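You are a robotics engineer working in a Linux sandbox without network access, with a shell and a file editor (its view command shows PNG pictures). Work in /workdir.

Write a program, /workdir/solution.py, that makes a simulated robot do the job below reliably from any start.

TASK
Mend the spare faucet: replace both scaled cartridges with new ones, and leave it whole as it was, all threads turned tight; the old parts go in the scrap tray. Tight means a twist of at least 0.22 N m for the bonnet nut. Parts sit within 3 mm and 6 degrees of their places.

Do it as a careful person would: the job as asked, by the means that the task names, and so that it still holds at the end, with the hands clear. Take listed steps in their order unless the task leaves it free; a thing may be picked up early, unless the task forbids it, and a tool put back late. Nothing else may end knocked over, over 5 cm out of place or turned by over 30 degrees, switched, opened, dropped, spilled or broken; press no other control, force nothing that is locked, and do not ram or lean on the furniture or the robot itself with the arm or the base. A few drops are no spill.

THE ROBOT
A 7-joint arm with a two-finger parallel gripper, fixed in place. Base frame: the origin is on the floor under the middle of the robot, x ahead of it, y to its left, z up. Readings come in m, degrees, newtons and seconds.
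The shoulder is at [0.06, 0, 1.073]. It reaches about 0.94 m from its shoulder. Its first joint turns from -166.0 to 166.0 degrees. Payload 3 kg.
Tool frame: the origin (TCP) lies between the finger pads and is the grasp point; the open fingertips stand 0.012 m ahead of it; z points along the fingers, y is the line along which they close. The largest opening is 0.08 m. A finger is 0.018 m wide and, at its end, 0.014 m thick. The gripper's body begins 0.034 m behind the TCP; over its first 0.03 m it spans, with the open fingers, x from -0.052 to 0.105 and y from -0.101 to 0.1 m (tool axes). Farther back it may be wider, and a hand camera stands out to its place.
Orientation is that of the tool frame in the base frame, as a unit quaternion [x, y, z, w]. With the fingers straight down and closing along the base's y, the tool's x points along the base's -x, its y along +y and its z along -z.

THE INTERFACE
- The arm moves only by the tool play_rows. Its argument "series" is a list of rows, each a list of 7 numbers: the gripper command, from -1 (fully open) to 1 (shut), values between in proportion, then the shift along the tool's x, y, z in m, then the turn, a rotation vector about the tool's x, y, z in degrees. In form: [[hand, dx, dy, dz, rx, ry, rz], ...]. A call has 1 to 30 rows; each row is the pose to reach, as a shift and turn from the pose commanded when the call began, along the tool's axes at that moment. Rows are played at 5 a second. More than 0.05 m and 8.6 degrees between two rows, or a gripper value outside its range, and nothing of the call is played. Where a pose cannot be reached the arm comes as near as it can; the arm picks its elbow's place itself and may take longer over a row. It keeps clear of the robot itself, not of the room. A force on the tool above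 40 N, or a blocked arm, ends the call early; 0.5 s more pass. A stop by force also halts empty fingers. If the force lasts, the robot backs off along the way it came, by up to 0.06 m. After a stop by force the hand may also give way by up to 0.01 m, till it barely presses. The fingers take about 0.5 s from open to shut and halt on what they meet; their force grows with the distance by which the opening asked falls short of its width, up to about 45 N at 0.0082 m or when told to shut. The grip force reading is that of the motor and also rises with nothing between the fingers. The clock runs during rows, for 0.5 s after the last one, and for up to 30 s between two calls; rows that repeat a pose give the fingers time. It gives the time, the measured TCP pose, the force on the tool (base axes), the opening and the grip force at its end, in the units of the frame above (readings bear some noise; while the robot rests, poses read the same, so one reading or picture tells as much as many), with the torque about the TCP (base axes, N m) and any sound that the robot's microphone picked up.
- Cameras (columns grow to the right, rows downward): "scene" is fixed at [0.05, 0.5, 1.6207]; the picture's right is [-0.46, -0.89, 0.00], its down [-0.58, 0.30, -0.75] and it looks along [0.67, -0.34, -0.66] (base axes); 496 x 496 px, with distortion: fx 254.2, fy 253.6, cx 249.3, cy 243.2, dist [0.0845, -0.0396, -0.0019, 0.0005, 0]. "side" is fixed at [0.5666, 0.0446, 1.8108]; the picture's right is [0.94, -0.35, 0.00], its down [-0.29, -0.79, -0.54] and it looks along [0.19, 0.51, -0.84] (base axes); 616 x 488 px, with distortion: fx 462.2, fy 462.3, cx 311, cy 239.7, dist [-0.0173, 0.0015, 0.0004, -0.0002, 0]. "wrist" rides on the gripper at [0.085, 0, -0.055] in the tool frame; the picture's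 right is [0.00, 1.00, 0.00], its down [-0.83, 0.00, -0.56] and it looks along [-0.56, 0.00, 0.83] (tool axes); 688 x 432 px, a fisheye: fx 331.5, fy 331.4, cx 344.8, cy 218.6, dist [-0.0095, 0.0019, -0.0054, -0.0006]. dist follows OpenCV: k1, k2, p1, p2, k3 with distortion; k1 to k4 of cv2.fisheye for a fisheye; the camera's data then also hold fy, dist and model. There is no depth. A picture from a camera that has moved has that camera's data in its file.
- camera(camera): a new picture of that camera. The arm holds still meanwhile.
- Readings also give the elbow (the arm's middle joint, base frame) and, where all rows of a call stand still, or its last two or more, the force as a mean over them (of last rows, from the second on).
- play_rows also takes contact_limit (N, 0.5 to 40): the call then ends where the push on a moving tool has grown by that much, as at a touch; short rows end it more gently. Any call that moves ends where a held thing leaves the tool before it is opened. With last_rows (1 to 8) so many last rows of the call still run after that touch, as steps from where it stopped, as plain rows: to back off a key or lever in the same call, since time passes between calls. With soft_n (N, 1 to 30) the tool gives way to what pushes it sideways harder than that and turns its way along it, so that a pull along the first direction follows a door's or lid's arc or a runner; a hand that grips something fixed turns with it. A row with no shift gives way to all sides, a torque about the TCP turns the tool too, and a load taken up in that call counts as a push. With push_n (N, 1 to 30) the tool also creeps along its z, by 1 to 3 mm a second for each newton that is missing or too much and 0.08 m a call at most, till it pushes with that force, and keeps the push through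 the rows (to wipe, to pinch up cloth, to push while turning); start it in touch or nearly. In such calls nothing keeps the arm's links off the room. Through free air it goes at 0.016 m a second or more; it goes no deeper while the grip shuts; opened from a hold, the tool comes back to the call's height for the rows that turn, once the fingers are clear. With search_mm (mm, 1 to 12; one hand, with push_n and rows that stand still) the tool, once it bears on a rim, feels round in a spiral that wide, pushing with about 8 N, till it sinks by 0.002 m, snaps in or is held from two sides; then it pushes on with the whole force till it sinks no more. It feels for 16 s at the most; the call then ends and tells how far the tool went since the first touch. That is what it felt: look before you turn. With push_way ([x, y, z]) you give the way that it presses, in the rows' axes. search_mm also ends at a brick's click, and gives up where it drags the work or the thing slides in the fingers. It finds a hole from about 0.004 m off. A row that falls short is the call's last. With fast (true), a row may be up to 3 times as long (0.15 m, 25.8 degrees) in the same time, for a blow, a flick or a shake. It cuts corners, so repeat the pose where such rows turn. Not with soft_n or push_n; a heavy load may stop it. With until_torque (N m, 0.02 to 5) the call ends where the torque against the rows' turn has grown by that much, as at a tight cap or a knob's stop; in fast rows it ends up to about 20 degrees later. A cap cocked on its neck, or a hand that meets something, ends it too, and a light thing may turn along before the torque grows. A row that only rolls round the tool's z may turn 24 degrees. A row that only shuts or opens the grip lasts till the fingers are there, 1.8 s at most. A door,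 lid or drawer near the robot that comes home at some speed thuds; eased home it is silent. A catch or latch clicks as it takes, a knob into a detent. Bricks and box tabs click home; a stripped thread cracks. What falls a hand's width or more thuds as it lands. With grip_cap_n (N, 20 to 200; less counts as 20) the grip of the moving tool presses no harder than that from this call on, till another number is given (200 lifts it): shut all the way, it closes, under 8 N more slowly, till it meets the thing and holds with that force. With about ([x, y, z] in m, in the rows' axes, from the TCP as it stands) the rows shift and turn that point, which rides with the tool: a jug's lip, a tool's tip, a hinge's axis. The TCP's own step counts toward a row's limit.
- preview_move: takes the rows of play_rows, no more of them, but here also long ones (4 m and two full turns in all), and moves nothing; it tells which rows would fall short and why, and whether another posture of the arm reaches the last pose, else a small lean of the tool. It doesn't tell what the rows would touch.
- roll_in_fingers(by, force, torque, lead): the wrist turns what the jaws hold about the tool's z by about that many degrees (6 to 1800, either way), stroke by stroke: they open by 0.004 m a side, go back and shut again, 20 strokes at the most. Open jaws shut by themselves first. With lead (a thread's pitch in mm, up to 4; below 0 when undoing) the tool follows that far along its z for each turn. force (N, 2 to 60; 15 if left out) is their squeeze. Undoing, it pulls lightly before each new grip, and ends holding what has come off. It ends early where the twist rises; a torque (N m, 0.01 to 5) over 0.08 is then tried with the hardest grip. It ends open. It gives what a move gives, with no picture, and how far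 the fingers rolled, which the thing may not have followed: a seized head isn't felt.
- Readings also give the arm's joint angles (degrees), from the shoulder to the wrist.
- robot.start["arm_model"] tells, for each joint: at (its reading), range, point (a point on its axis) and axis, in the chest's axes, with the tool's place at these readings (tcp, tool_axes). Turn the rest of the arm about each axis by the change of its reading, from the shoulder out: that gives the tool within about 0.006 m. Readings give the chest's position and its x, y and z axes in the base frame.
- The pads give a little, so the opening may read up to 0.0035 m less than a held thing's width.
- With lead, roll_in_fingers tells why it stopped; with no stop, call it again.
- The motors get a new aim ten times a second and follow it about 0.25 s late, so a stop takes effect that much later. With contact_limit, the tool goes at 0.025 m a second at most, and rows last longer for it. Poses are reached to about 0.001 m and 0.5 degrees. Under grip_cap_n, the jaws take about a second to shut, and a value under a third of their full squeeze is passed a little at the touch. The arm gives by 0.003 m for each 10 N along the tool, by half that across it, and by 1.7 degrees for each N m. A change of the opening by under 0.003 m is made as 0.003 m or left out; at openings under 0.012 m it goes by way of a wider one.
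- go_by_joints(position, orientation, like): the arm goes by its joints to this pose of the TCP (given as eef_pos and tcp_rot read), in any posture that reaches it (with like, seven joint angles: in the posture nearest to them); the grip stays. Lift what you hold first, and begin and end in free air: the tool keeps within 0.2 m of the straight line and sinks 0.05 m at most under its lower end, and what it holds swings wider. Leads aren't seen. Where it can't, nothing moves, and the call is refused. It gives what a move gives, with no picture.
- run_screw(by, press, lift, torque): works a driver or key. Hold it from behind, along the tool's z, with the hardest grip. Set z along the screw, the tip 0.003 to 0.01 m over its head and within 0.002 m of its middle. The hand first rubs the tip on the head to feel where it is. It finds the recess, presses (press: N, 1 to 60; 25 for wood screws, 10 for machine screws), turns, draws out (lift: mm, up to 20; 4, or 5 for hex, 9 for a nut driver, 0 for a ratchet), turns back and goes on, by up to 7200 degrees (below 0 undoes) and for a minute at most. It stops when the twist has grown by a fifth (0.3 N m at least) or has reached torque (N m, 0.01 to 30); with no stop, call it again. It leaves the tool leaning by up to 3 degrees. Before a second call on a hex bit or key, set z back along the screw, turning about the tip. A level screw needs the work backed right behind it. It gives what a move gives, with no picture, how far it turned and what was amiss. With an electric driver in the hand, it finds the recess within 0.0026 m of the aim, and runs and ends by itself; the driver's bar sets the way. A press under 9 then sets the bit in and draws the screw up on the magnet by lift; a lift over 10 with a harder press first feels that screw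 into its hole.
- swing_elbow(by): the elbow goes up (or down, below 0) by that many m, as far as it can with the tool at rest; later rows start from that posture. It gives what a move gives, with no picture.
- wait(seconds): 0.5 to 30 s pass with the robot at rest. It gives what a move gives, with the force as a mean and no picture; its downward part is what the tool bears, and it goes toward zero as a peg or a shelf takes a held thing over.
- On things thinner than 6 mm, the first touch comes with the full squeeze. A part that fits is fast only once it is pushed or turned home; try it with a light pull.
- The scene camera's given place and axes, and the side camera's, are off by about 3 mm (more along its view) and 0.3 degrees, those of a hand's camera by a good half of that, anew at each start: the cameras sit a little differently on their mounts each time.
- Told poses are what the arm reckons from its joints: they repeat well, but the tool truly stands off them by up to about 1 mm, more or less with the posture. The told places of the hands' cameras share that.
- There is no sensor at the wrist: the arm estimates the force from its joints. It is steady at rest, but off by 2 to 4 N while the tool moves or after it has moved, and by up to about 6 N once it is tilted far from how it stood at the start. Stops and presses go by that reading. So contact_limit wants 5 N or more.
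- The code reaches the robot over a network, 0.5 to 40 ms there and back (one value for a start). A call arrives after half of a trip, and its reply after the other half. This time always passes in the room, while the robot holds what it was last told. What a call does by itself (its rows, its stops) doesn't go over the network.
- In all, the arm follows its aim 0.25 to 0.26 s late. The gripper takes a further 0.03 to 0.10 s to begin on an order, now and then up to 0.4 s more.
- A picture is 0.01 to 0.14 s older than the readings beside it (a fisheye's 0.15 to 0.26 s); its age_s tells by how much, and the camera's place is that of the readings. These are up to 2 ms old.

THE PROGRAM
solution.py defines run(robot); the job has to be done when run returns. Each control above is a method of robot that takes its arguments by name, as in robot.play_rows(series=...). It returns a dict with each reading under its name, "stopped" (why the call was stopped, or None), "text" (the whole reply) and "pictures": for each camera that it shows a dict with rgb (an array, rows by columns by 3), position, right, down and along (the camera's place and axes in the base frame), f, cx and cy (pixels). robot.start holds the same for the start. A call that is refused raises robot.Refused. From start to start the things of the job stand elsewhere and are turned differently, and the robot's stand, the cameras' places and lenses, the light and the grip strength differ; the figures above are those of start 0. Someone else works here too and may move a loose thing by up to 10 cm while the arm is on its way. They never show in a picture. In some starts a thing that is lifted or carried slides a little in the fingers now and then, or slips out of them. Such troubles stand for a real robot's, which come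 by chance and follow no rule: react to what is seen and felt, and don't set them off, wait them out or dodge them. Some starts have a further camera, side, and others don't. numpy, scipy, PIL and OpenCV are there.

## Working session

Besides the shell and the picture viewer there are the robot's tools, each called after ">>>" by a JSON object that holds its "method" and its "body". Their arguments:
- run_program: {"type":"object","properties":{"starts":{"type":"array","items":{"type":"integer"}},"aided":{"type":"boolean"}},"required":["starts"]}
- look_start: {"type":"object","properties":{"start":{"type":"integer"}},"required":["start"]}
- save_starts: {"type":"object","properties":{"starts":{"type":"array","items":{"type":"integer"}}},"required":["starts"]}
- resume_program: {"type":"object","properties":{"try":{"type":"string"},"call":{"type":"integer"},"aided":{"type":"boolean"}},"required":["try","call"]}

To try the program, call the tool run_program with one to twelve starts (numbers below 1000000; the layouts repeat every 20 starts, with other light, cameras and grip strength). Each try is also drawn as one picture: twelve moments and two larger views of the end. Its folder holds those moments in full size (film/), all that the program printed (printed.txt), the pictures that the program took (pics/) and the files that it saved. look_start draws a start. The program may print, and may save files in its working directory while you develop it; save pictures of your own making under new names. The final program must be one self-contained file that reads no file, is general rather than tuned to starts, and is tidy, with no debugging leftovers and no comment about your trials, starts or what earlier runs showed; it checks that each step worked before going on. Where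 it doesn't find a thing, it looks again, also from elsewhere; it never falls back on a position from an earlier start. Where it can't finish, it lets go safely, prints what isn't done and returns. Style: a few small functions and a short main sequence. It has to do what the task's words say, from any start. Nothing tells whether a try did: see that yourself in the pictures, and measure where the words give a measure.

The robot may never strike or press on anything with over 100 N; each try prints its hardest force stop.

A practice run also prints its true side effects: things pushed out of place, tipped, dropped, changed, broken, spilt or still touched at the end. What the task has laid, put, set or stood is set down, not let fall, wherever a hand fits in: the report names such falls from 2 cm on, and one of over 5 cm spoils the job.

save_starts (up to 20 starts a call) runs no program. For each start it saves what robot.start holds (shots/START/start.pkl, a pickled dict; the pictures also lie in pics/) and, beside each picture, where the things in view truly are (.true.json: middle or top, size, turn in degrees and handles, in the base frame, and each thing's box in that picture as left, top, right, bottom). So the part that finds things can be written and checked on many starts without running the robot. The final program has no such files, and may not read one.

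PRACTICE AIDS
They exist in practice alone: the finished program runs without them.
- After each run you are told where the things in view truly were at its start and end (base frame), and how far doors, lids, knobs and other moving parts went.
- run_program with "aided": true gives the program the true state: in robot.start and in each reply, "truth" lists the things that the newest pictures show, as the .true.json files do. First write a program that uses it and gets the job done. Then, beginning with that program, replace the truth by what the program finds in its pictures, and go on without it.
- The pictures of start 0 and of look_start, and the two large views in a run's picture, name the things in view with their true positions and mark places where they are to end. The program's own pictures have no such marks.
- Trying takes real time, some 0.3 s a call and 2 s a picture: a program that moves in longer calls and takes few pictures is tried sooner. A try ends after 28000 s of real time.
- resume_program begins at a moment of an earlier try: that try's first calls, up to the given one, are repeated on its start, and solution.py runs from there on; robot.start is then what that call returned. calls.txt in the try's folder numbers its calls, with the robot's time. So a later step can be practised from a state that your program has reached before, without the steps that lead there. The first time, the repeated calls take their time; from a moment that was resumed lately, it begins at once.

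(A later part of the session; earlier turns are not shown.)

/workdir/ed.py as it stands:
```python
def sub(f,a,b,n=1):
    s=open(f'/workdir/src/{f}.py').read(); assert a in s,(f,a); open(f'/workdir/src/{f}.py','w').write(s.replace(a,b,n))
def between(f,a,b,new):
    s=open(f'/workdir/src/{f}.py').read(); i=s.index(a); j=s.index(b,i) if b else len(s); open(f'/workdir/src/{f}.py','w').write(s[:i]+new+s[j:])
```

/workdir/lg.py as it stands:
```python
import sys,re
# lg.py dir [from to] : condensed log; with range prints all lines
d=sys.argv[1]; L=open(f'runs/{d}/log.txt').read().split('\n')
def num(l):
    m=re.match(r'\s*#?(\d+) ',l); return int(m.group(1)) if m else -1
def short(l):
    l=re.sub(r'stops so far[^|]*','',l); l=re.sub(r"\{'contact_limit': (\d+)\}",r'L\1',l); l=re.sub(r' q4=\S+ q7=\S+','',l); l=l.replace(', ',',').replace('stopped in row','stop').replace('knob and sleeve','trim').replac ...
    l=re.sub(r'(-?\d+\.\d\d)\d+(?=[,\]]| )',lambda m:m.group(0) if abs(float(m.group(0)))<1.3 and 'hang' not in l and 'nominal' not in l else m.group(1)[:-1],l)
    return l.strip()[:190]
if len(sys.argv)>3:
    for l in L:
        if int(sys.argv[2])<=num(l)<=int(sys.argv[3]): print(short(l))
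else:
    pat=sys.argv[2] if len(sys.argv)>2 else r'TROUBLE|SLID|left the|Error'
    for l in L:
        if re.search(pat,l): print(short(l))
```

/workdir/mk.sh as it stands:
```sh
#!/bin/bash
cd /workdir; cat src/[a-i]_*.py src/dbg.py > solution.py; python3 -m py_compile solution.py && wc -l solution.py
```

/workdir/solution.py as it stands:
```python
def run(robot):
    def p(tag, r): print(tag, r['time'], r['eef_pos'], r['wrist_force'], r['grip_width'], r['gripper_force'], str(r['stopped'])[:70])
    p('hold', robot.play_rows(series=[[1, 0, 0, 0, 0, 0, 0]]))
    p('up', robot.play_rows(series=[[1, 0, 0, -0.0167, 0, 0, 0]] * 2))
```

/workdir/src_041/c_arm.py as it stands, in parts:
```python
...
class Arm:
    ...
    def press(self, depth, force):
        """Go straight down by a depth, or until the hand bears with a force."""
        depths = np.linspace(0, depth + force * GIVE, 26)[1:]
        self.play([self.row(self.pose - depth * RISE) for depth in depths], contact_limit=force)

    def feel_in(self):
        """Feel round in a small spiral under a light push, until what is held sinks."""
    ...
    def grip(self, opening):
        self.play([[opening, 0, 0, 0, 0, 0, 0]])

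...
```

```bash
cd /workdir && cat > e27.py <<'E'
from ed import *
sub('c_arm', '''        """Go straight down by a depth, or until the hand bears with a force."""
''', '''        """Go straight down by a depth, or until the hand bears with a force, and let the arm come to rest."""
''')
sub('c_arm', '''for depth in depths], contact_limit=force)
''', '''for depth in depths], contact_limit=force)
        self.grip(self.opening)
''')
E
PYTHONPATH=. python3 e27.py && ./mk.sh && cp -r src src_048
```

```text
1623 solution.py
```

>>> {"method": "run_program", "body": {"starts": [500,501,502,503,504,505,506,507,508,509]}}

```text
start 500: the program ran to its end; ended at 846 s after 466 calls; force stops 0; side effects: none; picture: runs/048_start500/film.png
truly, at the start (base frame, m): spare faucet middle [0.606, 0.457, 0.919], turned -86.0 degrees; brass cartridge middle [0.648, 0.632, 0.9], turned -70.0 degrees; trim sleeve middle [0.63, 0.534, 0.928], turned -86.0 degrees; brass cartridge middle [0.701, 0.651, 0.9], turned -70.0 degrees; trim sleeve middle [0.641, 0.385, 0.928], turned -86.0 degrees; hot knob middle [0.63, 0.534, 0.968], turned -86.0 degrees; cold knob middle [0.641, 0.385, 0.968], turned -86.0 degrees; scrap tray top [0.636, 0.237, 0.864], turned -103.0 degrees
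truly, at the end (base frame, m): spare faucet middle [0.605, 0.457, 0.919], turned -85.0 degrees; brass cartridge middle [0.64, 0.385, 0.94], turned -73.0 degrees; trim sleeve middle [0.628, 0.536, 0.928], turned -87.0 degrees; brass cartridge middle [0.628, 0.535, 0.94], turned -69.0 degrees; trim sleeve middle [0.641, 0.386, 0.928], turned -85.0 degrees; hot knob middle [0.628, 0.535, 0.968], turned -86.0 degrees; cold knob middle [0.64, 0.385, 0.968], turned -85.0 degrees; scaled cartridge middle [0.645, 0.242, 0.898], turned -83.0 degrees; scaled cartridge middle [0.6, 0.257, 0.898], turned -93.0 degrees; scrap tray top [0.636, 0.237, 0.864], turned -103.0 degrees; scrap tray middle [0.636, 0.237, 0.872], turned -103.0 degrees; glass blending bowl middle [0.812, 0.372, 0.885], turned -90.0 degrees; salt crock middle [0.818, 0.235, 0.898], turned -90.0 degrees; vitamin tablet middle [0.776, 0.574, 0.867], turned -90.0 degrees; tablet press middle [0.85, 0.48, 0.886], turned -90.0 degrees; tablet press lever middle [0.943, 0.48, 1.017], turned to 95.0 degrees (shut 0.0, open 95.0)
truly, parts that move: tablet press lever turns from 0 (shut) to 95 (open) degrees: 95 at the start, 95 to 95 on the way, 95 at the end; saturday morning lid turns from 0 (shut) to 110 (open) degrees: -0 at the start, -0 to -0 on the way, -0 at the end; top right bench drawer slides from 0 (shut) to 359 (open) mm: 0 at the start, 0 to 0 on the way, 0 at the end; friday morning lid turns from 0 (shut) to 110 (open) degrees: -0 at the start, -0 to -0 on the way, -0 at the end; thursday morning lid turns from 0 (shut) to 110 (open) degrees: -0 at the start, -0 to -0 on the way, -0 at the end
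Both cartridges are replaced.
cpu 49

start 501: the program ran to its end; ended at 792 s after 431 calls; force stops 0; side effects: none; picture: runs/048_start501/film.png
truly, at the start (base frame, m): spare faucet middle [0.539, 0.362, 0.919], turned -99.0 degrees; brass cartridge middle [0.587, 0.596, 0.894], turned -35.0 degrees; trim sleeve middle [0.58, 0.432, 0.928], turned -99.0 degrees; brass cartridge middle [0.461, 0.533, 0.894], turned 79.0 degrees; trim sleeve middle [0.557, 0.283, 0.928], turned -99.0 degrees; hot knob middle [0.58, 0.432, 0.968], turned -99.0 degrees; cold knob middle [0.557, 0.283, 0.968], turned -99.0 degrees; scrap tray top [0.52, 0.154, 0.864], turned -88.0 degrees; scrap tray middle [0.52, 0.154, 0.872], turned -88.0 degrees
truly, at the end (base frame, m): spare faucet middle [0.538, 0.363, 0.919], turned -99.0 degrees; brass cartridge middle [0.556, 0.285, 0.94], turned -31.0 degrees; trim sleeve middle [0.578, 0.434, 0.928], turned -97.0 degrees; brass cartridge middle [0.579, 0.433, 0.94], turned 81.0 degrees; trim sleeve middle [0.557, 0.285, 0.928], turned -98.0 degrees; hot knob middle [0.579, 0.433, 0.968], turned -97.0 degrees; cold knob middle [0.556, 0.284, 0.968], turned -97.0 degrees; scaled cartridge middle [0.525, 0.152, 0.898], turned -99.0 degrees; scaled cartridge middle [0.487, 0.13, 0.898], turned -115.0 degrees; scrap tray top [0.52, 0.154, 0.864], turned -88.0 degrees; scrap tray middle [0.52, 0.154, 0.872], turned -88.0 degrees; glass blending bowl middle [0.762, 0.272, 0.885], turned -90.0 degrees; salt crock middle [0.768, 0.135, 0.898], turned -90.0 degrees; vitamin tablet middle [0.726, 0.474, 0.867], turned -90.0 degrees; cartridge holder middle [0.605, 0.545, 0.871], turned -90.0 degrees; tablet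 press middle [0.801, 0.381, 0.886], turned -90.0 degrees
truly, parts that move: tablet press lever turns from 0 (shut) to 95 (open) degrees: 95 at the start, 95 to 95 on the way, 95 at the end; saturday morning lid turns from 0 (shut) to 110 (open) degrees: -0 at the start, -0 to -0 on the way, -0 at the end; friday morning lid turns from 0 (shut) to 110 (open) degrees: -0 at the start, -0 to -0 on the way, -0 at the end; thursday morning lid turns from 0 (shut) to 110 (open) degrees: -0 at the start, -0 to -0 on the way, -0 at the end; top right bench drawer slides from 0 (shut) to 359 (open) mm: 0 at the start, 0 to 0 on the way, 0 at the end; wednesday morning lid turns from 0 (shut) to 110 (open) degrees: -0 at the start, -0 to -0 on the way, -0 at the end; tuesday morning lid turns from 0 (shut) to 110 (open) degrees: -0 at the start, -0 to -0 on the way, -0 at the end
Both cartridges are replaced.
cpu 40

start 502: the program ran to its end; ended at 773 s after 424 calls; force stops 0; side effects: none; picture: runs/048_start502/film.png
truly, at the start (base frame, m): spare faucet middle [0.458, 0.497, 0.919], turned -95.0 degrees; brass cartridge middle [0.58, 0.725, 0.894], turned 118.0 degrees; trim sleeve middle [0.495, 0.569, 0.928], turned -95.0 degrees; brass cartridge middle [0.351, 0.663, 0.894], turned 19.0 degrees; trim sleeve middle [0.481, 0.42, 0.928], turned -95.0 degrees; hot knob middle [0.495, 0.569, 0.968], turned -95.0 degrees; cold knob middle [0.481, 0.42, 0.968], turned -95.0 degrees; scrap tray top [0.478, 0.272, 0.864], turned -92.0 degrees; scrap tray middle [0.478, 0.272, 0.872], turned -92.0 degrees
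truly, at the end (base frame, m): spare faucet middle [0.458, 0.497, 0.919], turned -95.0 degrees; brass cartridge middle [0.482, 0.419, 0.94], turned 135.0 degrees; trim sleeve middle [0.495, 0.57, 0.928], turned -95.0 degrees; brass cartridge middle [0.495, 0.57, 0.94], turned 17.0 degrees; trim sleeve middle [0.481, 0.421, 0.928], turned -95.0 degrees; hot knob middle [0.495, 0.569, 0.968], turned -94.0 degrees; cold knob middle [0.481, 0.42, 0.968], turned -94.0 degrees; scaled cartridge middle [0.48, 0.272, 0.898], turned -92.0 degrees; scaled cartridge middle [0.443, 0.249, 0.898], turned -111.0 degrees; scrap tray top [0.478, 0.272, 0.864], turned -92.0 degrees; scrap tray middle [0.478, 0.272, 0.872], turned -92.0 degrees; glass blending bowl middle [0.662, 0.422, 0.885], turned -90.0 degrees; salt crock middle [0.668, 0.285, 0.898], turned -90.0 degrees; tablet press middle [0.7, 0.53, 0.886], turned -90.0 degrees; tablet press lever middle [0.793, 0.53, 1.017], turned to 95.0 degrees (shut 0.0, open 95.0); calcium tablet middle [0.654, 0.624, 0.867], turned -90.0 degrees
truly, parts that move: tablet press lever turns from 0 (shut) to 95 (open) degrees: 95 at the start, 95 to 95 on the way, 95 at the end; saturday morning lid turns from 0 (shut) to 110 (open) degrees: -0 at the start, -0 to -0 on the way, -0 at the end; friday morning lid turns from 0 (shut) to 110 (open) degrees: -0 at the start, -0 to -0 on the way, -0 at the end; top right bench drawer slides from 0 (shut) to 359 (open) mm: 0 at the start, 0 to 0 on the way, 0 at the end; thursday morning lid turns from 0 (shut) to 110 (open) degrees: -0 at the start, -0 to -0 on the way, -0 at the end; wednesday morning lid turns from 0 (shut) to 110 (open) degrees: -0 at the start, -0 to -0 on the way, -0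 at the end
Both cartridges are replaced.
cpu 42

start 503: the program ran to its end; ended at 790 s after 445 calls; force stops 0; side effects: none; picture: runs/048_start503/film.png
truly, at the start (base frame, m): spare faucet middle [0.478, 0.494, 0.919], turned -93.0 degrees; brass cartridge middle [0.408, 0.665, 0.894], turned -14.0 degrees; trim sleeve middle [0.512, 0.568, 0.928], turned -93.0 degrees; brass cartridge middle [0.624, 0.601, 0.894], turned -172.0 degrees; trim sleeve middle [0.504, 0.418, 0.928], turned -93.0 degrees; hot knob middle [0.512, 0.568, 0.968], turned -93.0 degrees; cold knob middle [0.504, 0.418, 0.968], turned -93.0 degrees; scrap tray top [0.467, 0.284, 0.864], turned -93.0 degrees; scrap tray middle [0.467, 0.284, 0.872], turned -93.0 degrees
truly, at the end (base frame, m): spare faucet middle [0.478, 0.494, 0.919], turned -93.0 degrees; brass cartridge middle [0.504, 0.418, 0.94], turned -15.0 degrees; trim sleeve middle [0.511, 0.568, 0.928], turned -94.0 degrees; brass cartridge middle [0.512, 0.568, 0.94], turned -170.0 degrees; trim sleeve middle [0.505, 0.418, 0.928], turned -92.0 degrees; hot knob middle [0.512, 0.567, 0.968], turned -93.0 degrees; cold knob middle [0.504, 0.418, 0.968], turned -91.0 degrees; scaled cartridge middle [0.473, 0.288, 0.898], turned -93.0 degrees; scaled cartridge middle [0.518, 0.295, 0.898], turned -124.0 degrees; scrap tray top [0.467, 0.284, 0.864], turned -93.0 degrees; scrap tray middle [0.467, 0.284, 0.872], turned -93.0 degrees; glass blending bowl middle [0.712, 0.422, 0.885], turned -90.0 degrees; salt crock middle [0.718, 0.285, 0.898], turned -90.0 degrees; vitamin tablet middle [0.676, 0.624, 0.867], turned -90.0 degrees; tablet press middle [0.75, 0.53, 0.886], turned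 -90.0 degrees; cartridge holder middle [0.555, 0.695, 0.871], turned -90.0 degrees
truly, parts that move: tablet press lever turns from 0 (shut) to 95 (open) degrees: 95 at the start, 95 to 95 on the way, 95 at the end; saturday morning lid turns from 0 (shut) to 110 (open) degrees: -0 at the start, -0 to -0 on the way, -0 at the end; friday morning lid turns from 0 (shut) to 110 (open) degrees: -0 at the start, -0 to -0 on the way, -0 at the end; top right bench drawer slides from 0 (shut) to 359 (open) mm: 0 at the start, 0 to 0 on the way, 0 at the end; mirror dimmer turns from 0 (shut) to 120 (open) degrees: 0 at the start, 0 to 0 on the way, 0 at the end; thursday morning lid turns from 0 (shut) to 110 (open) degrees: -0 at the start, -0 to -0 on the way, -0 at the end
Both cartridges are replaced.
cpu 42

start 504: the program ran to its end; ended at 764 s after 417 calls; force stops 0; side effects: none; picture: runs/048_start504/film.png
truly, at the start (base frame, m): spare faucet middle [0.448, 0.453, 0.919], turned -86.0 degrees; brass cartridge middle [0.597, 0.581, 0.894], turned 54.0 degrees; trim sleeve middle [0.472, 0.53, 0.928], turned -86.0 degrees; brass cartridge middle [0.591, 0.5, 0.894], turned -52.0 degrees; trim sleeve middle [0.484, 0.381, 0.928], turned -86.0 degrees; hot knob middle [0.472, 0.53, 0.968], turned -86.0 degrees; cold knob middle [0.484, 0.381, 0.968], turned -86.0 degrees; scrap tray top [0.528, 0.232, 0.864], turned -85.0 degrees; scrap tray middle [0.528, 0.232, 0.872], turned -85.0 degrees; salt crock middle [0.718, 0.235, 0.898], turned -90.0 degrees
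truly, at the end (base frame, m): spare faucet middle [0.449, 0.453, 0.919], turned -86.0 degrees; brass cartridge middle [0.484, 0.381, 0.94], turned 54.0 degrees; trim sleeve middle [0.473, 0.531, 0.928], turned -84.0 degrees; brass cartridge middle [0.472, 0.53, 0.94], turned -53.0 degrees; trim sleeve middle [0.484, 0.382, 0.928], turned -85.0 degrees; hot knob middle [0.472, 0.53, 0.968], turned -85.0 degrees; cold knob middle [0.484, 0.38, 0.968], turned -84.0 degrees; scaled cartridge middle [0.533, 0.228, 0.898], turned -86.0 degrees; scaled cartridge middle [0.577, 0.249, 0.898], turned -87.0 degrees; scrap tray top [0.528, 0.232, 0.864], turned -85.0 degrees; scrap tray middle [0.528, 0.232, 0.872], turned -85.0 degrees; glass blending bowl middle [0.712, 0.372, 0.885], turned -90.0 degrees; salt crock middle [0.718, 0.235, 0.898], turned -90.0 degrees; vitamin tablet middle [0.676, 0.574, 0.867], turned -90.0 degrees; cartridge holder middle [0.555, 0.645, 0.871], turned -90.0 degrees; tablet press middle [0.75, 0.48, 0.886], turned -90.0 degrees
truly, parts that move: saturday morning lid turns from 0 (shut) to 110 (open) degrees: -0 at the start, -0 to -0 on the way, -0 at the end; friday morning lid turns from 0 (shut) to 110 (open) degrees: -0 at the start, -0 to -0 on the way, -0 at the end; top right bench drawer slides from 0 (shut) to 359 (open) mm: 0 at the start, 0 to 0 on the way, 0 at the end
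Both cartridges are replaced.
cpu 43

start 505: the program ran to its end; ended at 806 s after 471 calls; force stops 0; side effects: none; picture: runs/048_start505/film.png
truly, at the start (base frame, m): spare faucet middle [0.489, 0.4, 0.919], turned -93.0 degrees; brass cartridge middle [0.455, 0.56, 0.894], turned -65.0 degrees; trim sleeve middle [0.522, 0.474, 0.928], turned -93.0 degrees; brass cartridge middle [0.445, 0.624, 0.894], turned 36.0 degrees; trim sleeve middle [0.515, 0.324, 0.928], turned -93.0 degrees; hot knob middle [0.522, 0.474, 0.968], turned -93.0 degrees; cold knob middle [0.515, 0.324, 0.968], turned -93.0 degrees; scrap tray top [0.477, 0.185, 0.864], turned -102.0 degrees; scrap tray middle [0.477, 0.185, 0.872], turned -102.0 degrees; salt crock middle [0.718, 0.185, 0.898], turned -90.0 degrees
truly, at the end (base frame, m): spare faucet middle [0.488, 0.401, 0.919], turned -93.0 degrees; brass cartridge middle [0.522, 0.474, 0.94], turned -69.0 degrees; trim sleeve middle [0.521, 0.473, 0.928], turned -102.0 degrees; brass cartridge middle [0.515, 0.325, 0.94], turned 37.0 degrees; trim sleeve middle [0.515, 0.325, 0.928], turned -92.0 degrees; hot knob middle [0.522, 0.474, 0.968], turned -93.0 degrees; cold knob middle [0.514, 0.324, 0.968], turned -91.0 degrees; scaled cartridge middle [0.48, 0.183, 0.898], turned -112.0 degrees; scaled cartridge middle [0.524, 0.189, 0.898], turned -130.0 degrees; scrap tray top [0.477, 0.185, 0.864], turned -102.0 degrees; scrap tray middle [0.477, 0.185, 0.872], turned -102.0 degrees; glass blending bowl middle [0.712, 0.322, 0.885], turned -90.0 degrees; salt crock middle [0.718, 0.185, 0.898], turned -90.0 degrees; vitamin tablet middle [0.676, 0.524, 0.867], turned -90.0 degrees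; tablet press middle [0.75, 0.43, 0.886], turned -90.0 degrees; cartridge holder middle [0.555, 0.595, 0.871], turned -90.0 degrees
truly, parts that move: tablet press lever turns from 0 (shut) to 95 (open) degrees: 95 at the start, 95 to 95 on the way, 95 at the end; saturday morning lid turns from 0 (shut) to 110 (open) degrees: -0 at the start, -0 to -0 on the way, -0 at the end; friday morning lid turns from 0 (shut) to 110 (open) degrees: -0 at the start, -0 to -0 on the way, -0 at the end; top right bench drawer slides from 0 (shut) to 359 (open) mm: 0 at the start, 0 to 0 on the way, 0 at the end; thursday morning lid turns from 0 (shut) to 110 (open) degrees: -0 at the start, -0 to -0 on the way, -0 at the end; wednesday morning lid turns from 0 (shut) to 110 (open) degrees: -0 at the start, -0 to -0 on the way, -0 at the end
Both cartridges are replaced.
cpu 42

start 506: the program ran to its end; ended at 1220 s after 666 calls; force stops 0; side effects: none; picture: runs/048_start506/film.png
truly, at the start (base frame, m): spare faucet middle [0.535, 0.47, 0.919], turned -80.0 degrees; brass cartridge middle [0.667, 0.36, 0.894], turned 94.0 degrees; trim sleeve middle [0.551, 0.549, 0.928], turned -80.0 degrees; brass cartridge middle [0.607, 0.659, 0.9], turned -95.0 degrees; trim sleeve middle [0.576, 0.401, 0.928], turned -80.0 degrees; hot knob middle [0.551, 0.549, 0.968], turned -80.0 degrees; cold knob middle [0.576, 0.401, 0.968], turned -80.0 degrees; scrap tray top [0.555, 0.244, 0.864], turned -93.0 degrees
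truly, at the end (base frame, m): spare faucet middle [0.534, 0.47, 0.919], turned -80.0 degrees; brass cartridge middle [0.576, 0.401, 0.94], turned 92.0 degrees; trim sleeve middle [0.551, 0.55, 0.928], turned -98.0 degrees; brass cartridge middle [0.551, 0.549, 0.94], turned -53.0 degrees; trim sleeve middle [0.577, 0.402, 0.928], turned -73.0 degrees; hot knob middle [0.551, 0.549, 0.968], turned -61.0 degrees; cold knob middle [0.576, 0.401, 0.968], turned -76.0 degrees; scaled cartridge middle [0.554, 0.242, 0.898], turned -104.0 degrees; scaled cartridge middle [0.6, 0.227, 0.898], turned -86.0 degrees; scrap tray top [0.555, 0.244, 0.864], turned -93.0 degrees; scrap tray middle [0.555, 0.244, 0.872], turned -93.0 degrees; glass blending bowl middle [0.762, 0.372, 0.885], turned -90.0 degrees; vitamin tablet middle [0.726, 0.574, 0.867], turned -90.0 degrees; salt crock middle [0.768, 0.235, 0.898], turned -90.0 degrees; tablet press middle [0.8, 0.48, 0.886], turned -90.0 degrees; calcium tablet middle [0.754, 0.574, 0.867], turned -90.0 degrees
truly, parts that move: tablet press lever turns from 0 (shut) to 95 (open) degrees: 95 at the start, 95 to 95 on the way, 95 at the end; saturday morning lid turns from 0 (shut) to 110 (open) degrees: -0 at the start, -0 to -0 on the way, -0 at the end; top right bench drawer slides from 0 (shut) to 359 (open) mm: 0 at the start, 0 to 0 on the way, 0 at the end; friday morning lid turns from 0 (shut) to 110 (open) degrees: -0 at the start, -0 to -0 on the way, -0 at the end; thursday morning lid turns from 0 (shut) to 110 (open) degrees: -0 at the start, -0 to -0 on the way, -0 at the end; wednesday morning lid turns from 0 (shut) to 110 (open) degrees: -0 at the start, -0 to -0 on the way, -0 at the end
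Trouble with the hot knob and sleeve: the part has shifted in the fingers.
Trouble with the hot knob: the hot knob does not go on.
Trouble with the hot knob: the hot knob is not where it was.
Trouble with the hot knob: the hot knob does not go on.
Both cartridges are replaced.
cpu 220

start 507: the program ran to its end; ended at 754 s after 431 calls; force stops 0; side effects: none; picture: runs/048_start507/film.png
truly, at the start (base frame, m): spare faucet middle [0.557, 0.305, 0.919], turned -96.0 degrees; brass cartridge middle [0.502, 0.469, 0.894], turned 90.0 degrees; trim sleeve middle [0.594, 0.377, 0.928], turned -96.0 degrees; brass cartridge middle [0.705, 0.179, 0.894], turned -73.0 degrees; trim sleeve middle [0.579, 0.227, 0.928], turned -96.0 degrees; hot knob middle [0.594, 0.377, 0.968], turned -96.0 degrees; cold knob middle [0.579, 0.227, 0.968], turned -96.0 degrees; scrap tray top [0.626, 0.087, 0.864], turned -86.0 degrees
truly, at the end (base frame, m): spare faucet middle [0.557, 0.304, 0.919], turned -96.0 degrees; brass cartridge middle [0.595, 0.376, 0.94], turned 89.0 degrees; trim sleeve middle [0.595, 0.377, 0.928], turned -96.0 degrees; brass cartridge middle [0.579, 0.227, 0.94], turned -73.0 degrees; trim sleeve middle [0.579, 0.227, 0.928], turned -97.0 degrees; hot knob middle [0.595, 0.376, 0.968], turned -96.0 degrees; cold knob middle [0.579, 0.227, 0.968], turned -97.0 degrees; scaled cartridge middle [0.629, 0.086, 0.898], turned -95.0 degrees; scaled cartridge middle [0.593, 0.063, 0.898], turned -140.0 degrees; scrap tray top [0.626, 0.087, 0.864], turned -86.0 degrees; scrap tray middle [0.626, 0.087, 0.872], turned -86.0 degrees; glass blending bowl middle [0.812, 0.222, 0.885], turned -90.0 degrees; salt crock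 middle [0.818, 0.085, 0.898], turned -90.0 degrees; cartridge holder middle [0.655, 0.495, 0.871], turned -90.0 degrees; tablet press middle [0.85, 0.33, 0.886], turned -90.0 degrees; tablet dish middle [0.79, 0.45, 0.868], turned -90.0 degrees
truly, parts that move: saturday morning lid turns from 0 (shut) to 110 (open) degrees: -0 at the start, -0 to -0 on the way, -0 at the end; friday morning lid turns from 0 (shut) to 110 (open) degrees: -0 at the start, -0 to -0 on the way, -0 at the end; thursday morning lid turns from 0 (shut) to 110 (open) degrees: -0 at the start, -0 to -0 on the way, -0 at the end; top right bench drawer slides from 0 (shut) to 359 (open) mm: 0 at the start, 0 to 0 on the way, 0 at the end; tablet press lever turns from 0 (shut) to 95 (open) degrees: 95 at the start, 95 to 95 on the way, 95 at the end
Both cartridges are replaced.
cpu 43

start 508: the program ran to its end; ended at 1045 s after 531 calls; force stops 0; side effects: fc knob hot broken; fc sleeve hot is still touched; picture: runs/048_start508/film.png
truly, at the start (base frame, m): spare faucet middle [0.498, 0.506, 0.919], turned -107.0 degrees; brass cartridge middle [0.469, 0.694, 0.894], turned 10.0 degrees; trim sleeve middle [0.549, 0.569, 0.928], turned -107.0 degrees; brass cartridge middle [0.421, 0.735, 0.894], turned -73.0 degrees; trim sleeve middle [0.504, 0.426, 0.928], turned -107.0 degrees; hot knob middle [0.549, 0.569, 0.968], turned -107.0 degrees; cold knob middle [0.504, 0.426, 0.968], turned -107.0 degrees; scrap tray top [0.529, 0.273, 0.864], turned -93.0 degrees; scrap tray middle [0.529, 0.273, 0.872], turned -93.0 degrees
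truly, at the end (base frame, m): spare faucet middle [0.497, 0.506, 0.919], turned -106.0 degrees; brass cartridge middle [0.547, 0.57, 0.94], turned 9.0 degrees; trim sleeve middle [0.533, 0.25, 0.984], turned -73.0 degrees; brass cartridge middle [0.421, 0.735, 0.894], turned -73.0 degrees; trim sleeve middle [0.504, 0.426, 0.928], turned -106.0 degrees; bonnet nut middle [0.547, 0.57, 0.931], turned -65.0 degrees; hot knob middle [7.046, -14.918, -60.001], turned -3.0 degrees; cold knob middle [0.504, 0.426, 0.968], turned -106.0 degrees; scaled cartridge middle [0.528, 0.237, 0.884], turned -122.0 degrees; scrap tray top [0.529, 0.273, 0.864], turned -93.0 degrees; scrap tray middle [0.529, 0.273, 0.872], turned -93.0 degrees; salt crock middle [0.718, 0.285, 0.898], turned -90.0 degrees; glass blending bowl middle [0.712, 0.422, 0.885], turned -90.0 degrees; salt scoop middle [0.825, 0.373, 0.87], turned -90.0 degrees; top right bench drawer middle [0.566, 0.496, 0.714], slid to 0.0 (shut 0.0, open 0.359); tablet press middle [0.75, 0.53, 0.886], turned -90.0 degrees
truly, parts that move: tablet press lever turns from 0 (shut) to 95 (open) degrees: 95 at the start, 95 to 95 on the way, 95 at the end; saturday morning lid turns from 0 (shut) to 110 (open) degrees: -0 at the start, -0 to -0 on the way, -0 at the end; top right bench drawer slides from 0 (shut) to 359 (open) mm: 0 at the start, 0 to 0 on the way, 0 at the end; friday morning lid turns from 0 (shut) to 110 (open) degrees: -0 at the start, -0 to -0 on the way, -0 at the end; thursday morning lid turns from 0 (shut) to 110 (open) degrees: -0 at the start, -0 to -0 on the way, -0 at the end; mirror dimmer turns from 0 (shut) to 120 (open) degrees: 0 at the start, 0 to 0 on the way, 0 at the end
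Trouble with the hot knob and sleeve: the hot knob and sleeve does not go on.
Trouble with the hot knob and sleeve: the hot knob and sleeve does not go on.
Trouble with the hot knob: the hot knob is not where it was.
Trouble with the hot knob: the hot knob is not where it was.
Trouble with the hot knob: the hot knob is not where it was.
Trouble with the hot knob: the hot knob is not where it was.
Trouble with the hot knob: the hot knob is not where it was.
Trouble with the hot knob: the hot knob is not where it was.
Not mended: the cold and the hot side, because the hot knob could not be dealt with.
cpu 348

start 509: the program ran to its end; ended at 805 s after 444 calls; force stops 0; side effects: none; picture: runs/048_start509/film.png
truly, at the start (base frame, m): spare faucet middle [0.518, 0.367, 0.919], turned -86.0 degrees; brass cartridge middle [0.546, 0.557, 0.9], turned -66.0 degrees; trim sleeve middle [0.543, 0.443, 0.928], turned -86.0 degrees; brass cartridge middle [0.441, 0.585, 0.894], turned 159.0 degrees; trim sleeve middle [0.553, 0.294, 0.928], turned -86.0 degrees; hot knob middle [0.543, 0.443, 0.968], turned -86.0 degrees; cold knob middle [0.553, 0.294, 0.968], turned -86.0 degrees; scrap tray top [0.51, 0.157, 0.864], turned -82.0 degrees
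truly, at the end (base frame, m): spare faucet middle [0.517, 0.367, 0.919], turned -86.0 degrees; brass cartridge middle [0.542, 0.444, 0.94], turned -67.0 degrees; trim sleeve middle [0.542, 0.445, 0.928], turned -87.0 degrees; brass cartridge middle [0.553, 0.294, 0.94], turned 159.0 degrees; trim sleeve middle [0.553, 0.295, 0.928], turned -82.0 degrees; hot knob middle [0.542, 0.444, 0.968], turned -86.0 degrees; cold knob middle [0.552, 0.294, 0.968], turned -84.0 degrees; scaled cartridge middle [0.518, 0.153, 0.898], turned -84.0 degrees; scaled cartridge middle [0.479, 0.13, 0.898], turned -88.0 degrees; scrap tray top [0.511, 0.157, 0.864], turned -82.0 degrees; glass blending bowl middle [0.712, 0.272, 0.885], turned -90.0 degrees; scrap tray middle [0.511, 0.157, 0.872], turned -82.0 degrees; salt crock middle [0.718, 0.135, 0.898], turned -90.0 degrees; vitamin tablet middle [0.676, 0.474, 0.867], turned -90.0 degrees; tablet press middle [0.75, 0.38, 0.886], turned -90.0 degrees; tablet press lever middle [0.843, 0.38, 1.017], turned to 95.0 degrees (shut 0.0, open 95.0)
truly, parts that move: tablet press lever turns from 0 (shut) to 95 (open) degrees: 95 at the start, 95 to 95 on the way, 95 at the end; saturday morning lid turns from 0 (shut) to 110 (open) degrees: -0 at the start, -0 to -0 on the way, -0 at the end; friday morning lid turns from 0 (shut) to 110 (open) degrees: -0 at the start, -0 to -0 on the way, -0 at the end; thursday morning lid turns from 0 (shut) to 110 (open) degrees: -0 at the start, -0 to -0 on the way, -0 at the end; top right bench drawer slides from 0 (shut) to 359 (open) mm: 0 at the start, 0 to 0 on the way, 0 at the end; mirror dimmer turns from 0 (shut) to 120 (open) degrees: 0 at the start, 0 to 0 on the way, 0 at the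 end; wednesday morning lid turns from 0 (shut) to 110 (open) degrees: -0 at the start, -0 to -0 on the way, -0 at the end
Both cartridges are replaced.
cpu 42
```

```bash
cd /workdir && python3 lg.py 048_start508 'TROUBLE|found|grip hot|spot hot|hazard|SLID|hang hot|gap|felt|see hot|see bonnet' | cut -c1-200 | head -70
```

```text
#32 [34] grip hot trim [0.5483,0.5689,0.9533,49.3,0.0] 5 part [0.5483,0.5689,0.9058,0.0,0.0]
#35 [52] see hot trim [0.549,0.569,0.9058,0.0,0.0] moved [0.6875,0.0625] match 0.7283
#41 [60] hang hot trim [0.3,1.75,-0.25] 0.3931
#41 [60] spot hot trim [0.63,0.4675,0.8598,154.2,0.0086] room 5 t0
#41 [60] hazard 0.1437
#44 [69] hang hot trim [0.5,1.4,-0.5] 0.4184
#47 [74] gap [-0.1024,0.3493,0.0]
#53 [84] see bonnet nut [0.5493,0.5694,0.9178,0.0,0.0] moved [0.3125,0.4375] match 0.5921
#96 [172] gap [0.2621,0.4134,-0.3]
#119 [213] gap [0.3669,0.7322,0.2]
#137 [242] gap [-0.0027,0.3561,13.3]
#152 [268] see bonnet nut [0.4207,0.6264,0.8598,61.1,0.0] moved [0.75,1.3] match 0.9115
#163 [286] gap [0.2746,1.0788,5.6]
#197 [361] grip hot trim [0.63,0.4675,0.9073,154.2,0.0] 5 part [0.63,0.4675,0.8598,154.2,0.0]
#201 [368] see hot trim [0.63,0.4669,0.8598,154.2,0.0] moved [0.0,-0.625] match 0.5285
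#208 [377] hang hot trim [-0.0,0.25,0.8] 0.2896
#208 [377] hazard 0.1219
#210 [381] hang hot trim [0.3,0.8,0.8] 0.2778
#210 [381] see bonnet nut [0.5491,0.5691,0.9178,39.4,0.0] moved [0.625,-0.0625] match 0.6161
#213 [388] gap [0.3525,0.5041,20.8]
#214 [389] hazard 0.0765
#216 [391] hang hot trim [0.3,0.4,0.3] 0.2633
#216 [391] see bonnet nut [0.5491,0.5691,0.9178,39.4,0.0] moved [0.0,0.0] match 0.6393
#220 [399] gap [-0.6475,-0.1959,20.8]
#221 [400] hazard 0.0756
#223 [402] hang hot trim [0.3,0.4,0.3] 0.248
#223 [402] see bonnet nut [0.549,0.5691,0.9178,39.4,0.0] moved [-0.0625,0.0] match 0.6262
#226 [409] gap [-0.0823,-0.0783,21.2]
#227 [410] hazard 0.0751
#229 [412] hang hot trim [0.4,0.5,2.75] 0.2141
#229 [412] see bonnet nut [0.5489,0.5695,0.9178,39.4,0.0] moved [-0.125,0.375] match 0.6475
#233 [420] gap [0.0374,-0.1885,20.7]
#234 [420] TROUBLE offer hot trim the hot trim does not go on
#235 [422] spot hot trim [0.4575,0.6325,0.8598,124.3,0.0863] room 4 t0
#238 [430] hang hot trim [0.1,0.1,-1.75] 0.2388
#241 [435] gap [0.8381,0.0061,0.1]
#268 [471] found hot trim [0.4576,0.6325,0.8598,124.5,0.0,0.3763] [0.4568,0.631,0.8617,0.0,0.0,0.3688] [0.4602,0.6357,0.8647,0.0,0.0,0.2929]
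#268 [471] grip hot trim [0.4576,0.6325,0.9073,124.5,0.0] 4 part [0.4576,0.6325,0.8598,124.5,0.0]
#271 [486] see hot trim [0.4571,0.6328,0.8598,124.5,0.0] moved [-0.5,0.3125] match 0.3426
#277 [494] hang hot trim [-0.4,0.3,0.3] 0.3044
#279 [500] hang hot trim [0.5,0.4,0.1] 0.2581
#279 [500] see bonnet nut [0.5492,0.5694,0.9178,39.4,0.0] moved [0.375,-0.125] match 0.6258
#283 [508] gap [0.3522,-0.0948,17.8]
#284 [509] hazard 0.0754
#286 [511] hang hot trim [0.6,0.3,-0.25] 0.2888
#286 [511] see bonnet nut [0.5486,0.5694,0.9178,39.4,0.0] moved [-0.6875,0.0] match 0.5887
#289 [518] gap [0.1397,-0.0948,18.0]
#290 [519] hazard 0.0757
#292 [521] hang hot trim [0.4,0.8,0.3] 0.2956
#292 [521] see bonnet nut [0.5484,0.5692,0.9178,39.4,0.0] moved [-0.125,-0.1875] match 0.5711
#296 [529] gap [0.3673,0.2103,18.0]
#297 [530] hazard 0.0769
#299 [532] hang hot trim [0.5,0.6,2.75] 0.2803
#299 [532] see bonnet nut [0.5491,0.5694,0.9178,39.4,0.0] moved [0.625,0.1875] match 0.6321
#304 [542] gap [-0.2629,0.4876,16.6]
#305 [543] TROUBLE offer hot trim the hot trim does not go on
#306 [544] spot hot trim [0.4575,0.6325,0.8598,124.1,0.0529] room 4 t0
#309 [552] hang hot trim [0.0,2.75,-7.0] 0.2084
#312 [557] gap [0.4023,-0.0034,5.1]
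#339 [593] found hot trim
#339 [593] found sleeve [0.4598,0.6317,0.8598,0.0,0.0,1.0014] [0.4598,0.6315,0.8602,0.0,0.0,0.9858] [0.459,0.631,0.8617,0.0,180.0,0.7258] [0.4588,0.6295,0.8609,57.75,90.0,0.4717]
#339 [593] found hot knob [0.4283,0.6522,0.859,328.5,90.0,0.3539] [0.5215,0.2737,0.8827,27.75,90.0,0.3036] [0.5483,0.2842,0.88,207.0,90.0,0.2985] [0.554,0.2725,0.8647,204.75,90.0,0.2912]
#348 [634] hazard 0.2391
#353 [651] gap [0.3246,-0.3169,-0.4]
#365 [663] hazard 0.1311
#367 [667] see bonnet nut [0.5486,0.5695,0.9178,39.4,0.0] moved [-0.5,0.125] match 0.6009
#369 [673] gap [-0.2453,-0.3211,-0.2]
#371 [675] grip hot knob [0.4251,0.6562,0.8817,-51.5,25.0] 5 part [0.4283,0.6522,0.8598,328.5,90.0]
#375 [685] see hot knob [0.4361,0.6459,0.8598,303.75,90.0] moved [7.8,-6.3] match 0.177
#375 [685] TROUBLE grasp hot knob the hot knob is not where it was
```

View /workdir/runs/048_start508/film.png

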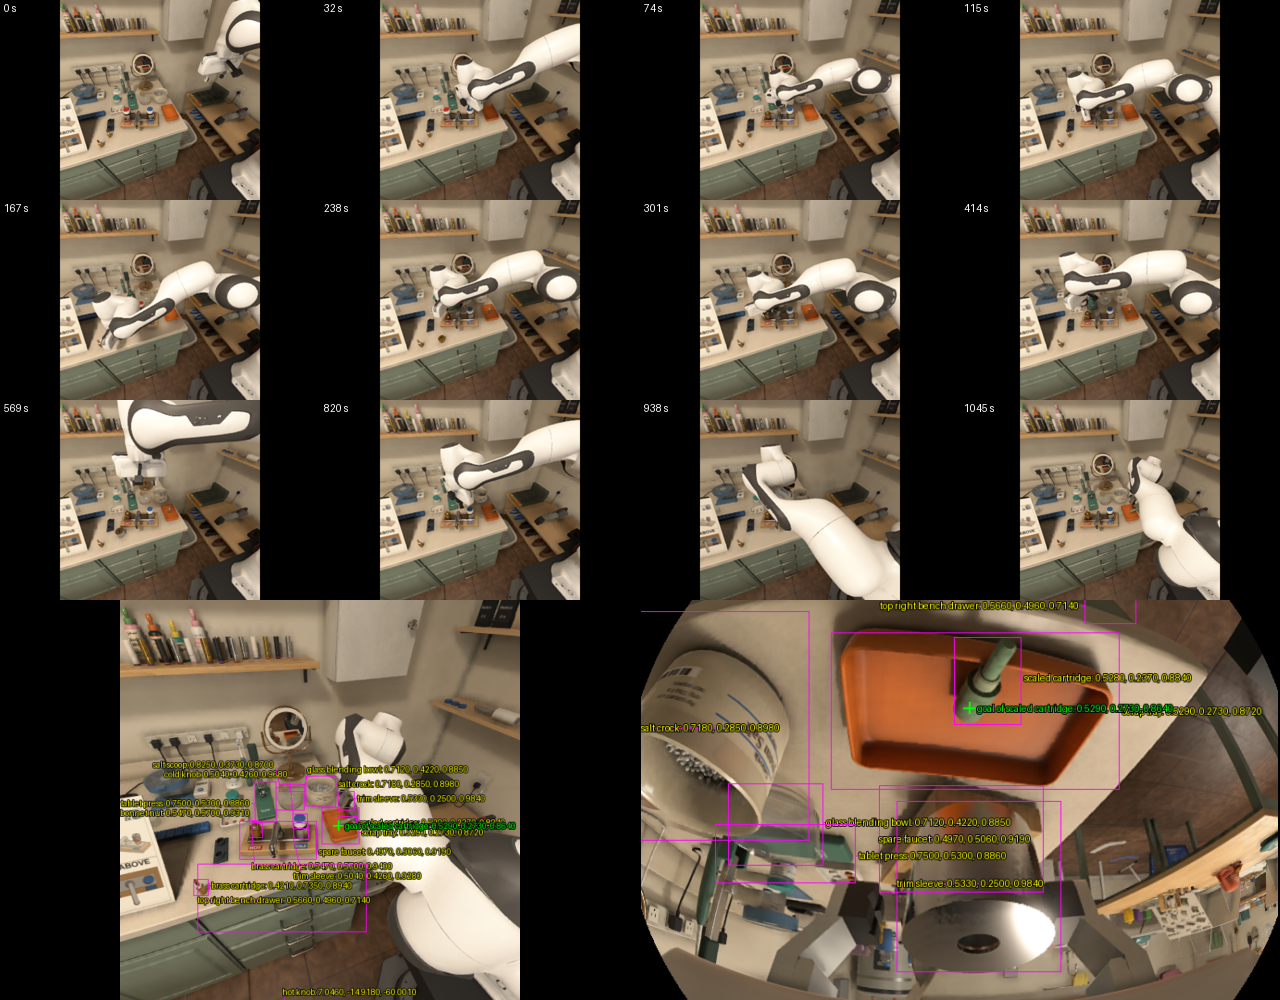

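```bash
cd /workdir && python3 lg.py 048_start508 33 48 | cut -c1-200; python3 lg.py 048_start508 197 221 | cut -c1-200; cat t40.py
```

```text
33 [48.6] grasp hot trim n=1  p=[0.5043,0.4262,1.0096] yaw=118.3 lean=0.1 F=[-0.1,-0.7,0.8] Mz=-0.04 w=0.0598 gf=0.1
34 [51.5] grasp hot trim n=11  p=[0.5487,0.5685,1.0097] yaw=49.2 lean=0.5 F=[-0.1,-0.2,1.2] Mz=-0.05 w=0.0598 gf=0.1
#35 [52] see hot trim [0.549,0.569,0.9058,0.0,0.0] moved [0.6875,0.0625] match 0.7283
36 [52.8] grasp hot trim n=2 L12 p=[0.5488,0.5692,1.0015] yaw=49.3 lean=-0.1 F=[-0.5,0.2,1.6] Mz=0.0 w=0.0598 gf=0.0
37 [55.9] grasp hot trim n=6 L8 p=[0.5491,0.5689,0.9535] yaw=49.3 lean=-0.1 F=[-0.2,-0.5,0.2] Mz=0.03 w=0.0598 gf=0.0
38 [57.3] grasp hot trim n=1  p=[0.549,0.5688,0.9538] yaw=49.3 lean=0.0 F=[-0.3,-0.4,0.0] Mz=0.07 w=0.0468 gf=33.9
39 [58.5] lift hot trim n=2 L35 p=[0.5491,0.5689,0.9659] yaw=49.3 lean=-0.1 F=[0.6,-0.4,-0.2] Mz=0.0 w=0.0468 gf=34.4 heard: pop
40 [60.2] lift hot trim n=6  p=[0.5488,0.5692,1.0364] yaw=49.3 lean=0.0 F=[-0.9,-0.4,0.2] Mz=-0.07 w=0.0468 gf=33.9
#41 [60] nominal [-0.1,0.0,9.6] 0.0
#41 [60] hang hot trim [0.3,1.75,-0.25] 0.3931
#41 [60] spot hot trim [0.63,0.4675,0.8598,154.2,0.0086] room 5 t0
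#41 [60] hazard 0.1437
42 [67.8] set hot trim n=22  p=[0.6305,0.4681,0.9557] yaw=154.2 lean=-0.1 F=[-0.1,-0.1,0.8] Mz=0.0 w=0.0468 gf=33.7
43 [69.3] set hot trim n=5  p=[0.6302,0.4672,0.9407] yaw=154.7 lean=-0.1 F=[-0.7,0.5,0.4] Mz=0.05 w=0.0468 gf=34.1
#44 [69] nominal [-0.1,0.0,9.6] 0.0
#44 [69] hang hot trim [0.5,1.4,-0.5] 0.4184
45 [70.6] set hot trim n=2 L12 p=[0.6307,0.4674,0.9283] yaw=154.2 lean=-0.1 F=[-0.1,-0.6,-0.6] Mz=0.07 w=0.0468 gf=33.8
46 [71.5] set hot trim n=2 L12 p=[0.6297,0.4677,0.9288] yaw=154.2 lean=0.4 F=[0.1,-0.1,-0.4] Mz=0.0 w=0.0468 gf=33.4
47 [73.7] set hot trim n=6 L5 p=[0.63,0.4678,0.9078] yaw=154.2 lean=-0.0 F=[-0.4,0.4,1.5] Mz=0.07 w=0.0468 gf=34.0 stop 4: TOUCH
#47 [74] gap [-0.1024,0.3493,0.0]
48 [74.4] set hot trim n=1  p=[0.63,0.4678,0.9077] yaw=154.2 lean=-0.0 F=[-0.2,0.3,1.2] Mz=0.08 w=0.0598 gf=0.0
197 [361.2] screw n=5  p=[0.5494,0.57,1.0024] yaw=39.4 lean=0.1 F=[0.2,-0.9,0.7] Mz=0.02 w=0.0483 gf=0.1
#197 [361] grip hot trim [0.63,0.4675,0.9073,154.2,0.0] 5 part [0.63,0.4675,0.8598,154.2,0.0]
198 [362.3] grasp hot trim n=1  p=[0.5495,0.57,1.0025] yaw=39.4 lean=0.1 F=[0.3,-1.0,0.6] Mz=0.02 w=0.0605 gf=0.0
199 [367.4] grasp hot trim n=22  p=[0.6296,0.4671,0.9641] yaw=153.8 lean=-0.4 F=[-0.5,-1.2,1.5] Mz=-0.07 w=0.0605 gf=0.0
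200 [368.3] grasp hot trim n=2  p=[0.6297,0.4676,0.9644] yaw=154.3 lean=0.1 F=[0.0,-1.4,1.6] Mz=-0.01 w=0.0605 gf=0.1
#201 [368] see hot trim [0.63,0.4669,0.8598,154.2,0.0] moved [0.0,-0.625] match 0.5285
202 [369.6] grasp hot trim n=2 L12 p=[0.6306,0.4662,0.9562] yaw=154.3 lean=0.1 F=[-0.2,-1.1,1.2] Mz=0.01 w=0.0605 gf=0.0
203 [370.5] grasp hot trim n=2 L12 p=[0.6301,0.4677,0.9563] yaw=154.3 lean=0.1 F=[-0.1,-1.0,1.6] Mz=-0.05 w=0.0605 gf=0.1
204 [373.6] grasp hot trim n=6 L8 p=[0.6294,0.467,0.9072] yaw=154.3 lean=0.1 F=[0.8,-1.1,1.6] Mz=0.14 w=0.0605 gf=0.0
205 [374.6] grasp hot trim n=1  p=[0.6293,0.4668,0.9072] yaw=154.3 lean=0.1 F=[0.9,-1.2,1.9] Mz=0.15 w=0.0468 gf=34.2
206 [375.8] lift hot trim n=2 L35 p=[0.6296,0.4671,0.9191] yaw=154.3 lean=0.1 F=[0.7,-1.1,-0.5] Mz=-0.01 w=0.0468 gf=34.1
207 [376.9] lift hot trim n=3  p=[0.6297,0.4668,0.9396] yaw=154.2 lean=0.1 F=[0.5,-0.5,-0.1] Mz=-0.01 w=0.0468 gf=34.1
#208 [377] nominal [0.5,-0.0,9.0] 0.0
#208 [377] hang hot trim [-0.0,0.25,0.8] 0.2896
#208 [377] hazard 0.1219
209 [381.1] offer hot trim n=15  p=[0.5495,0.5693,1.0505] yaw=49.5 lean=-0.3 F=[-0.2,-1.0,-0.3] Mz=0.01 w=0.0468 gf=33.8
#210 [381] nominal [0.5,0.0,9.0] 0.0
#210 [381] hang hot trim [0.3,0.8,0.8] 0.2778
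#210 [381] see bonnet nut [0.5491,0.5691,0.9178,39.4,0.0] moved [0.625,-0.0625] match 0.6161
211 [382.4] offer hot trim n=2 L12 p=[0.5491,0.5697,1.0378] yaw=49.0 lean=0.2 F=[0.3,-1.6,0.9] Mz=-0.04 w=0.0468 gf=34.3
212 [386.4] offer hot trim n=7 L8 p=[0.5497,0.5699,0.974] yaw=49.5 lean=0.2 F=[-0.1,-0.6,2.5] Mz=0.09 w=0.0468 gf=33.8 stop 6: TOUCH
213 [388.0] offer hot trim n=5 L8 p=[0.5498,0.5701,0.974] yaw=49.5 lean=0.1 F=[-0.1,-0.3,2.5] Mz=0.08 w=0.0468 gf=33.7 stop 4: TOUCH
#213 [388] gap [0.3525,0.5041,20.8]
214 [388.9] offer hot trim n=2  p=[0.5483,0.5694,1.0024] yaw=49.5 lean=0.0 F=[0.1,-0.9,1.0] Mz=0.05 w=0.0468 gf=33.9
#214 [389] hazard 0.0765
215 [391.1] offer hot trim n=5  p=[0.5496,0.5695,1.0499] yaw=49.0 lean=0.2 F=[0.2,-0.6,-0.3] Mz=0.06 w=0.0468 gf=33.6
#216 [391] nominal [0.5,-0.0,9.0] 0.0
#216 [391] hang hot trim [0.3,0.4,0.3] 0.2633
#216 [391] see bonnet nut [0.5491,0.5691,0.9178,39.4,0.0] moved [0.0,0.0] match 0.6393
217 [392.4] offer hot trim n=2 L12 p=[0.5502,0.5694,1.0384] yaw=49.5 lean=0.0 F=[-0.3,-0.7,-0.3] Mz=-0.01 w=0.0468 gf=34.0
218 [393.3] offer hot trim n=2 L12 p=[0.5492,0.5697,1.0371] yaw=49.5 lean=-0.0 F=[0.5,-1.0,-0.3] Mz=0.05 w=0.0468 gf=34.5
219 [397.3] offer hot trim n=7 L8 p=[0.5501,0.5703,0.9739] yaw=49.0 lean=0.2 F=[1.2,-0.8,2.4] Mz=0.05 w=0.0468 gf=34.4 stop 6: TOUCH
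220 [398.9] offer hot trim n=5 L8 p=[0.5488,0.5694,0.974] yaw=49.4 lean=-0.4 F=[-0.2,0.2,2.4] Mz=0.01 w=0.0468 gf=33.5 stop 4: TOUCH
#220 [399] gap [-0.6475,-0.1959,20.8]
221 [399.8] offer hot trim n=2  p=[0.5492,0.5689,1.0027] yaw=49.4 lean=0.1 F=[0.7,-0.7,0.7] Mz=-0.01 w=0.0468 gf=34.0
#221 [400] hazard 0.0756
from kit import *
ims=[]
for a in sys.argv[1:]:
    d,c=a.split(':')
    for s,v in views_of(d):
        if s['call']==int(c): ims.append(cv2.putText(np.ascontiguousarray(v.rgb[:,:,::-1]),a,(3,14),0,.5,(0,255,255),1))
sheet(ims,2)
```

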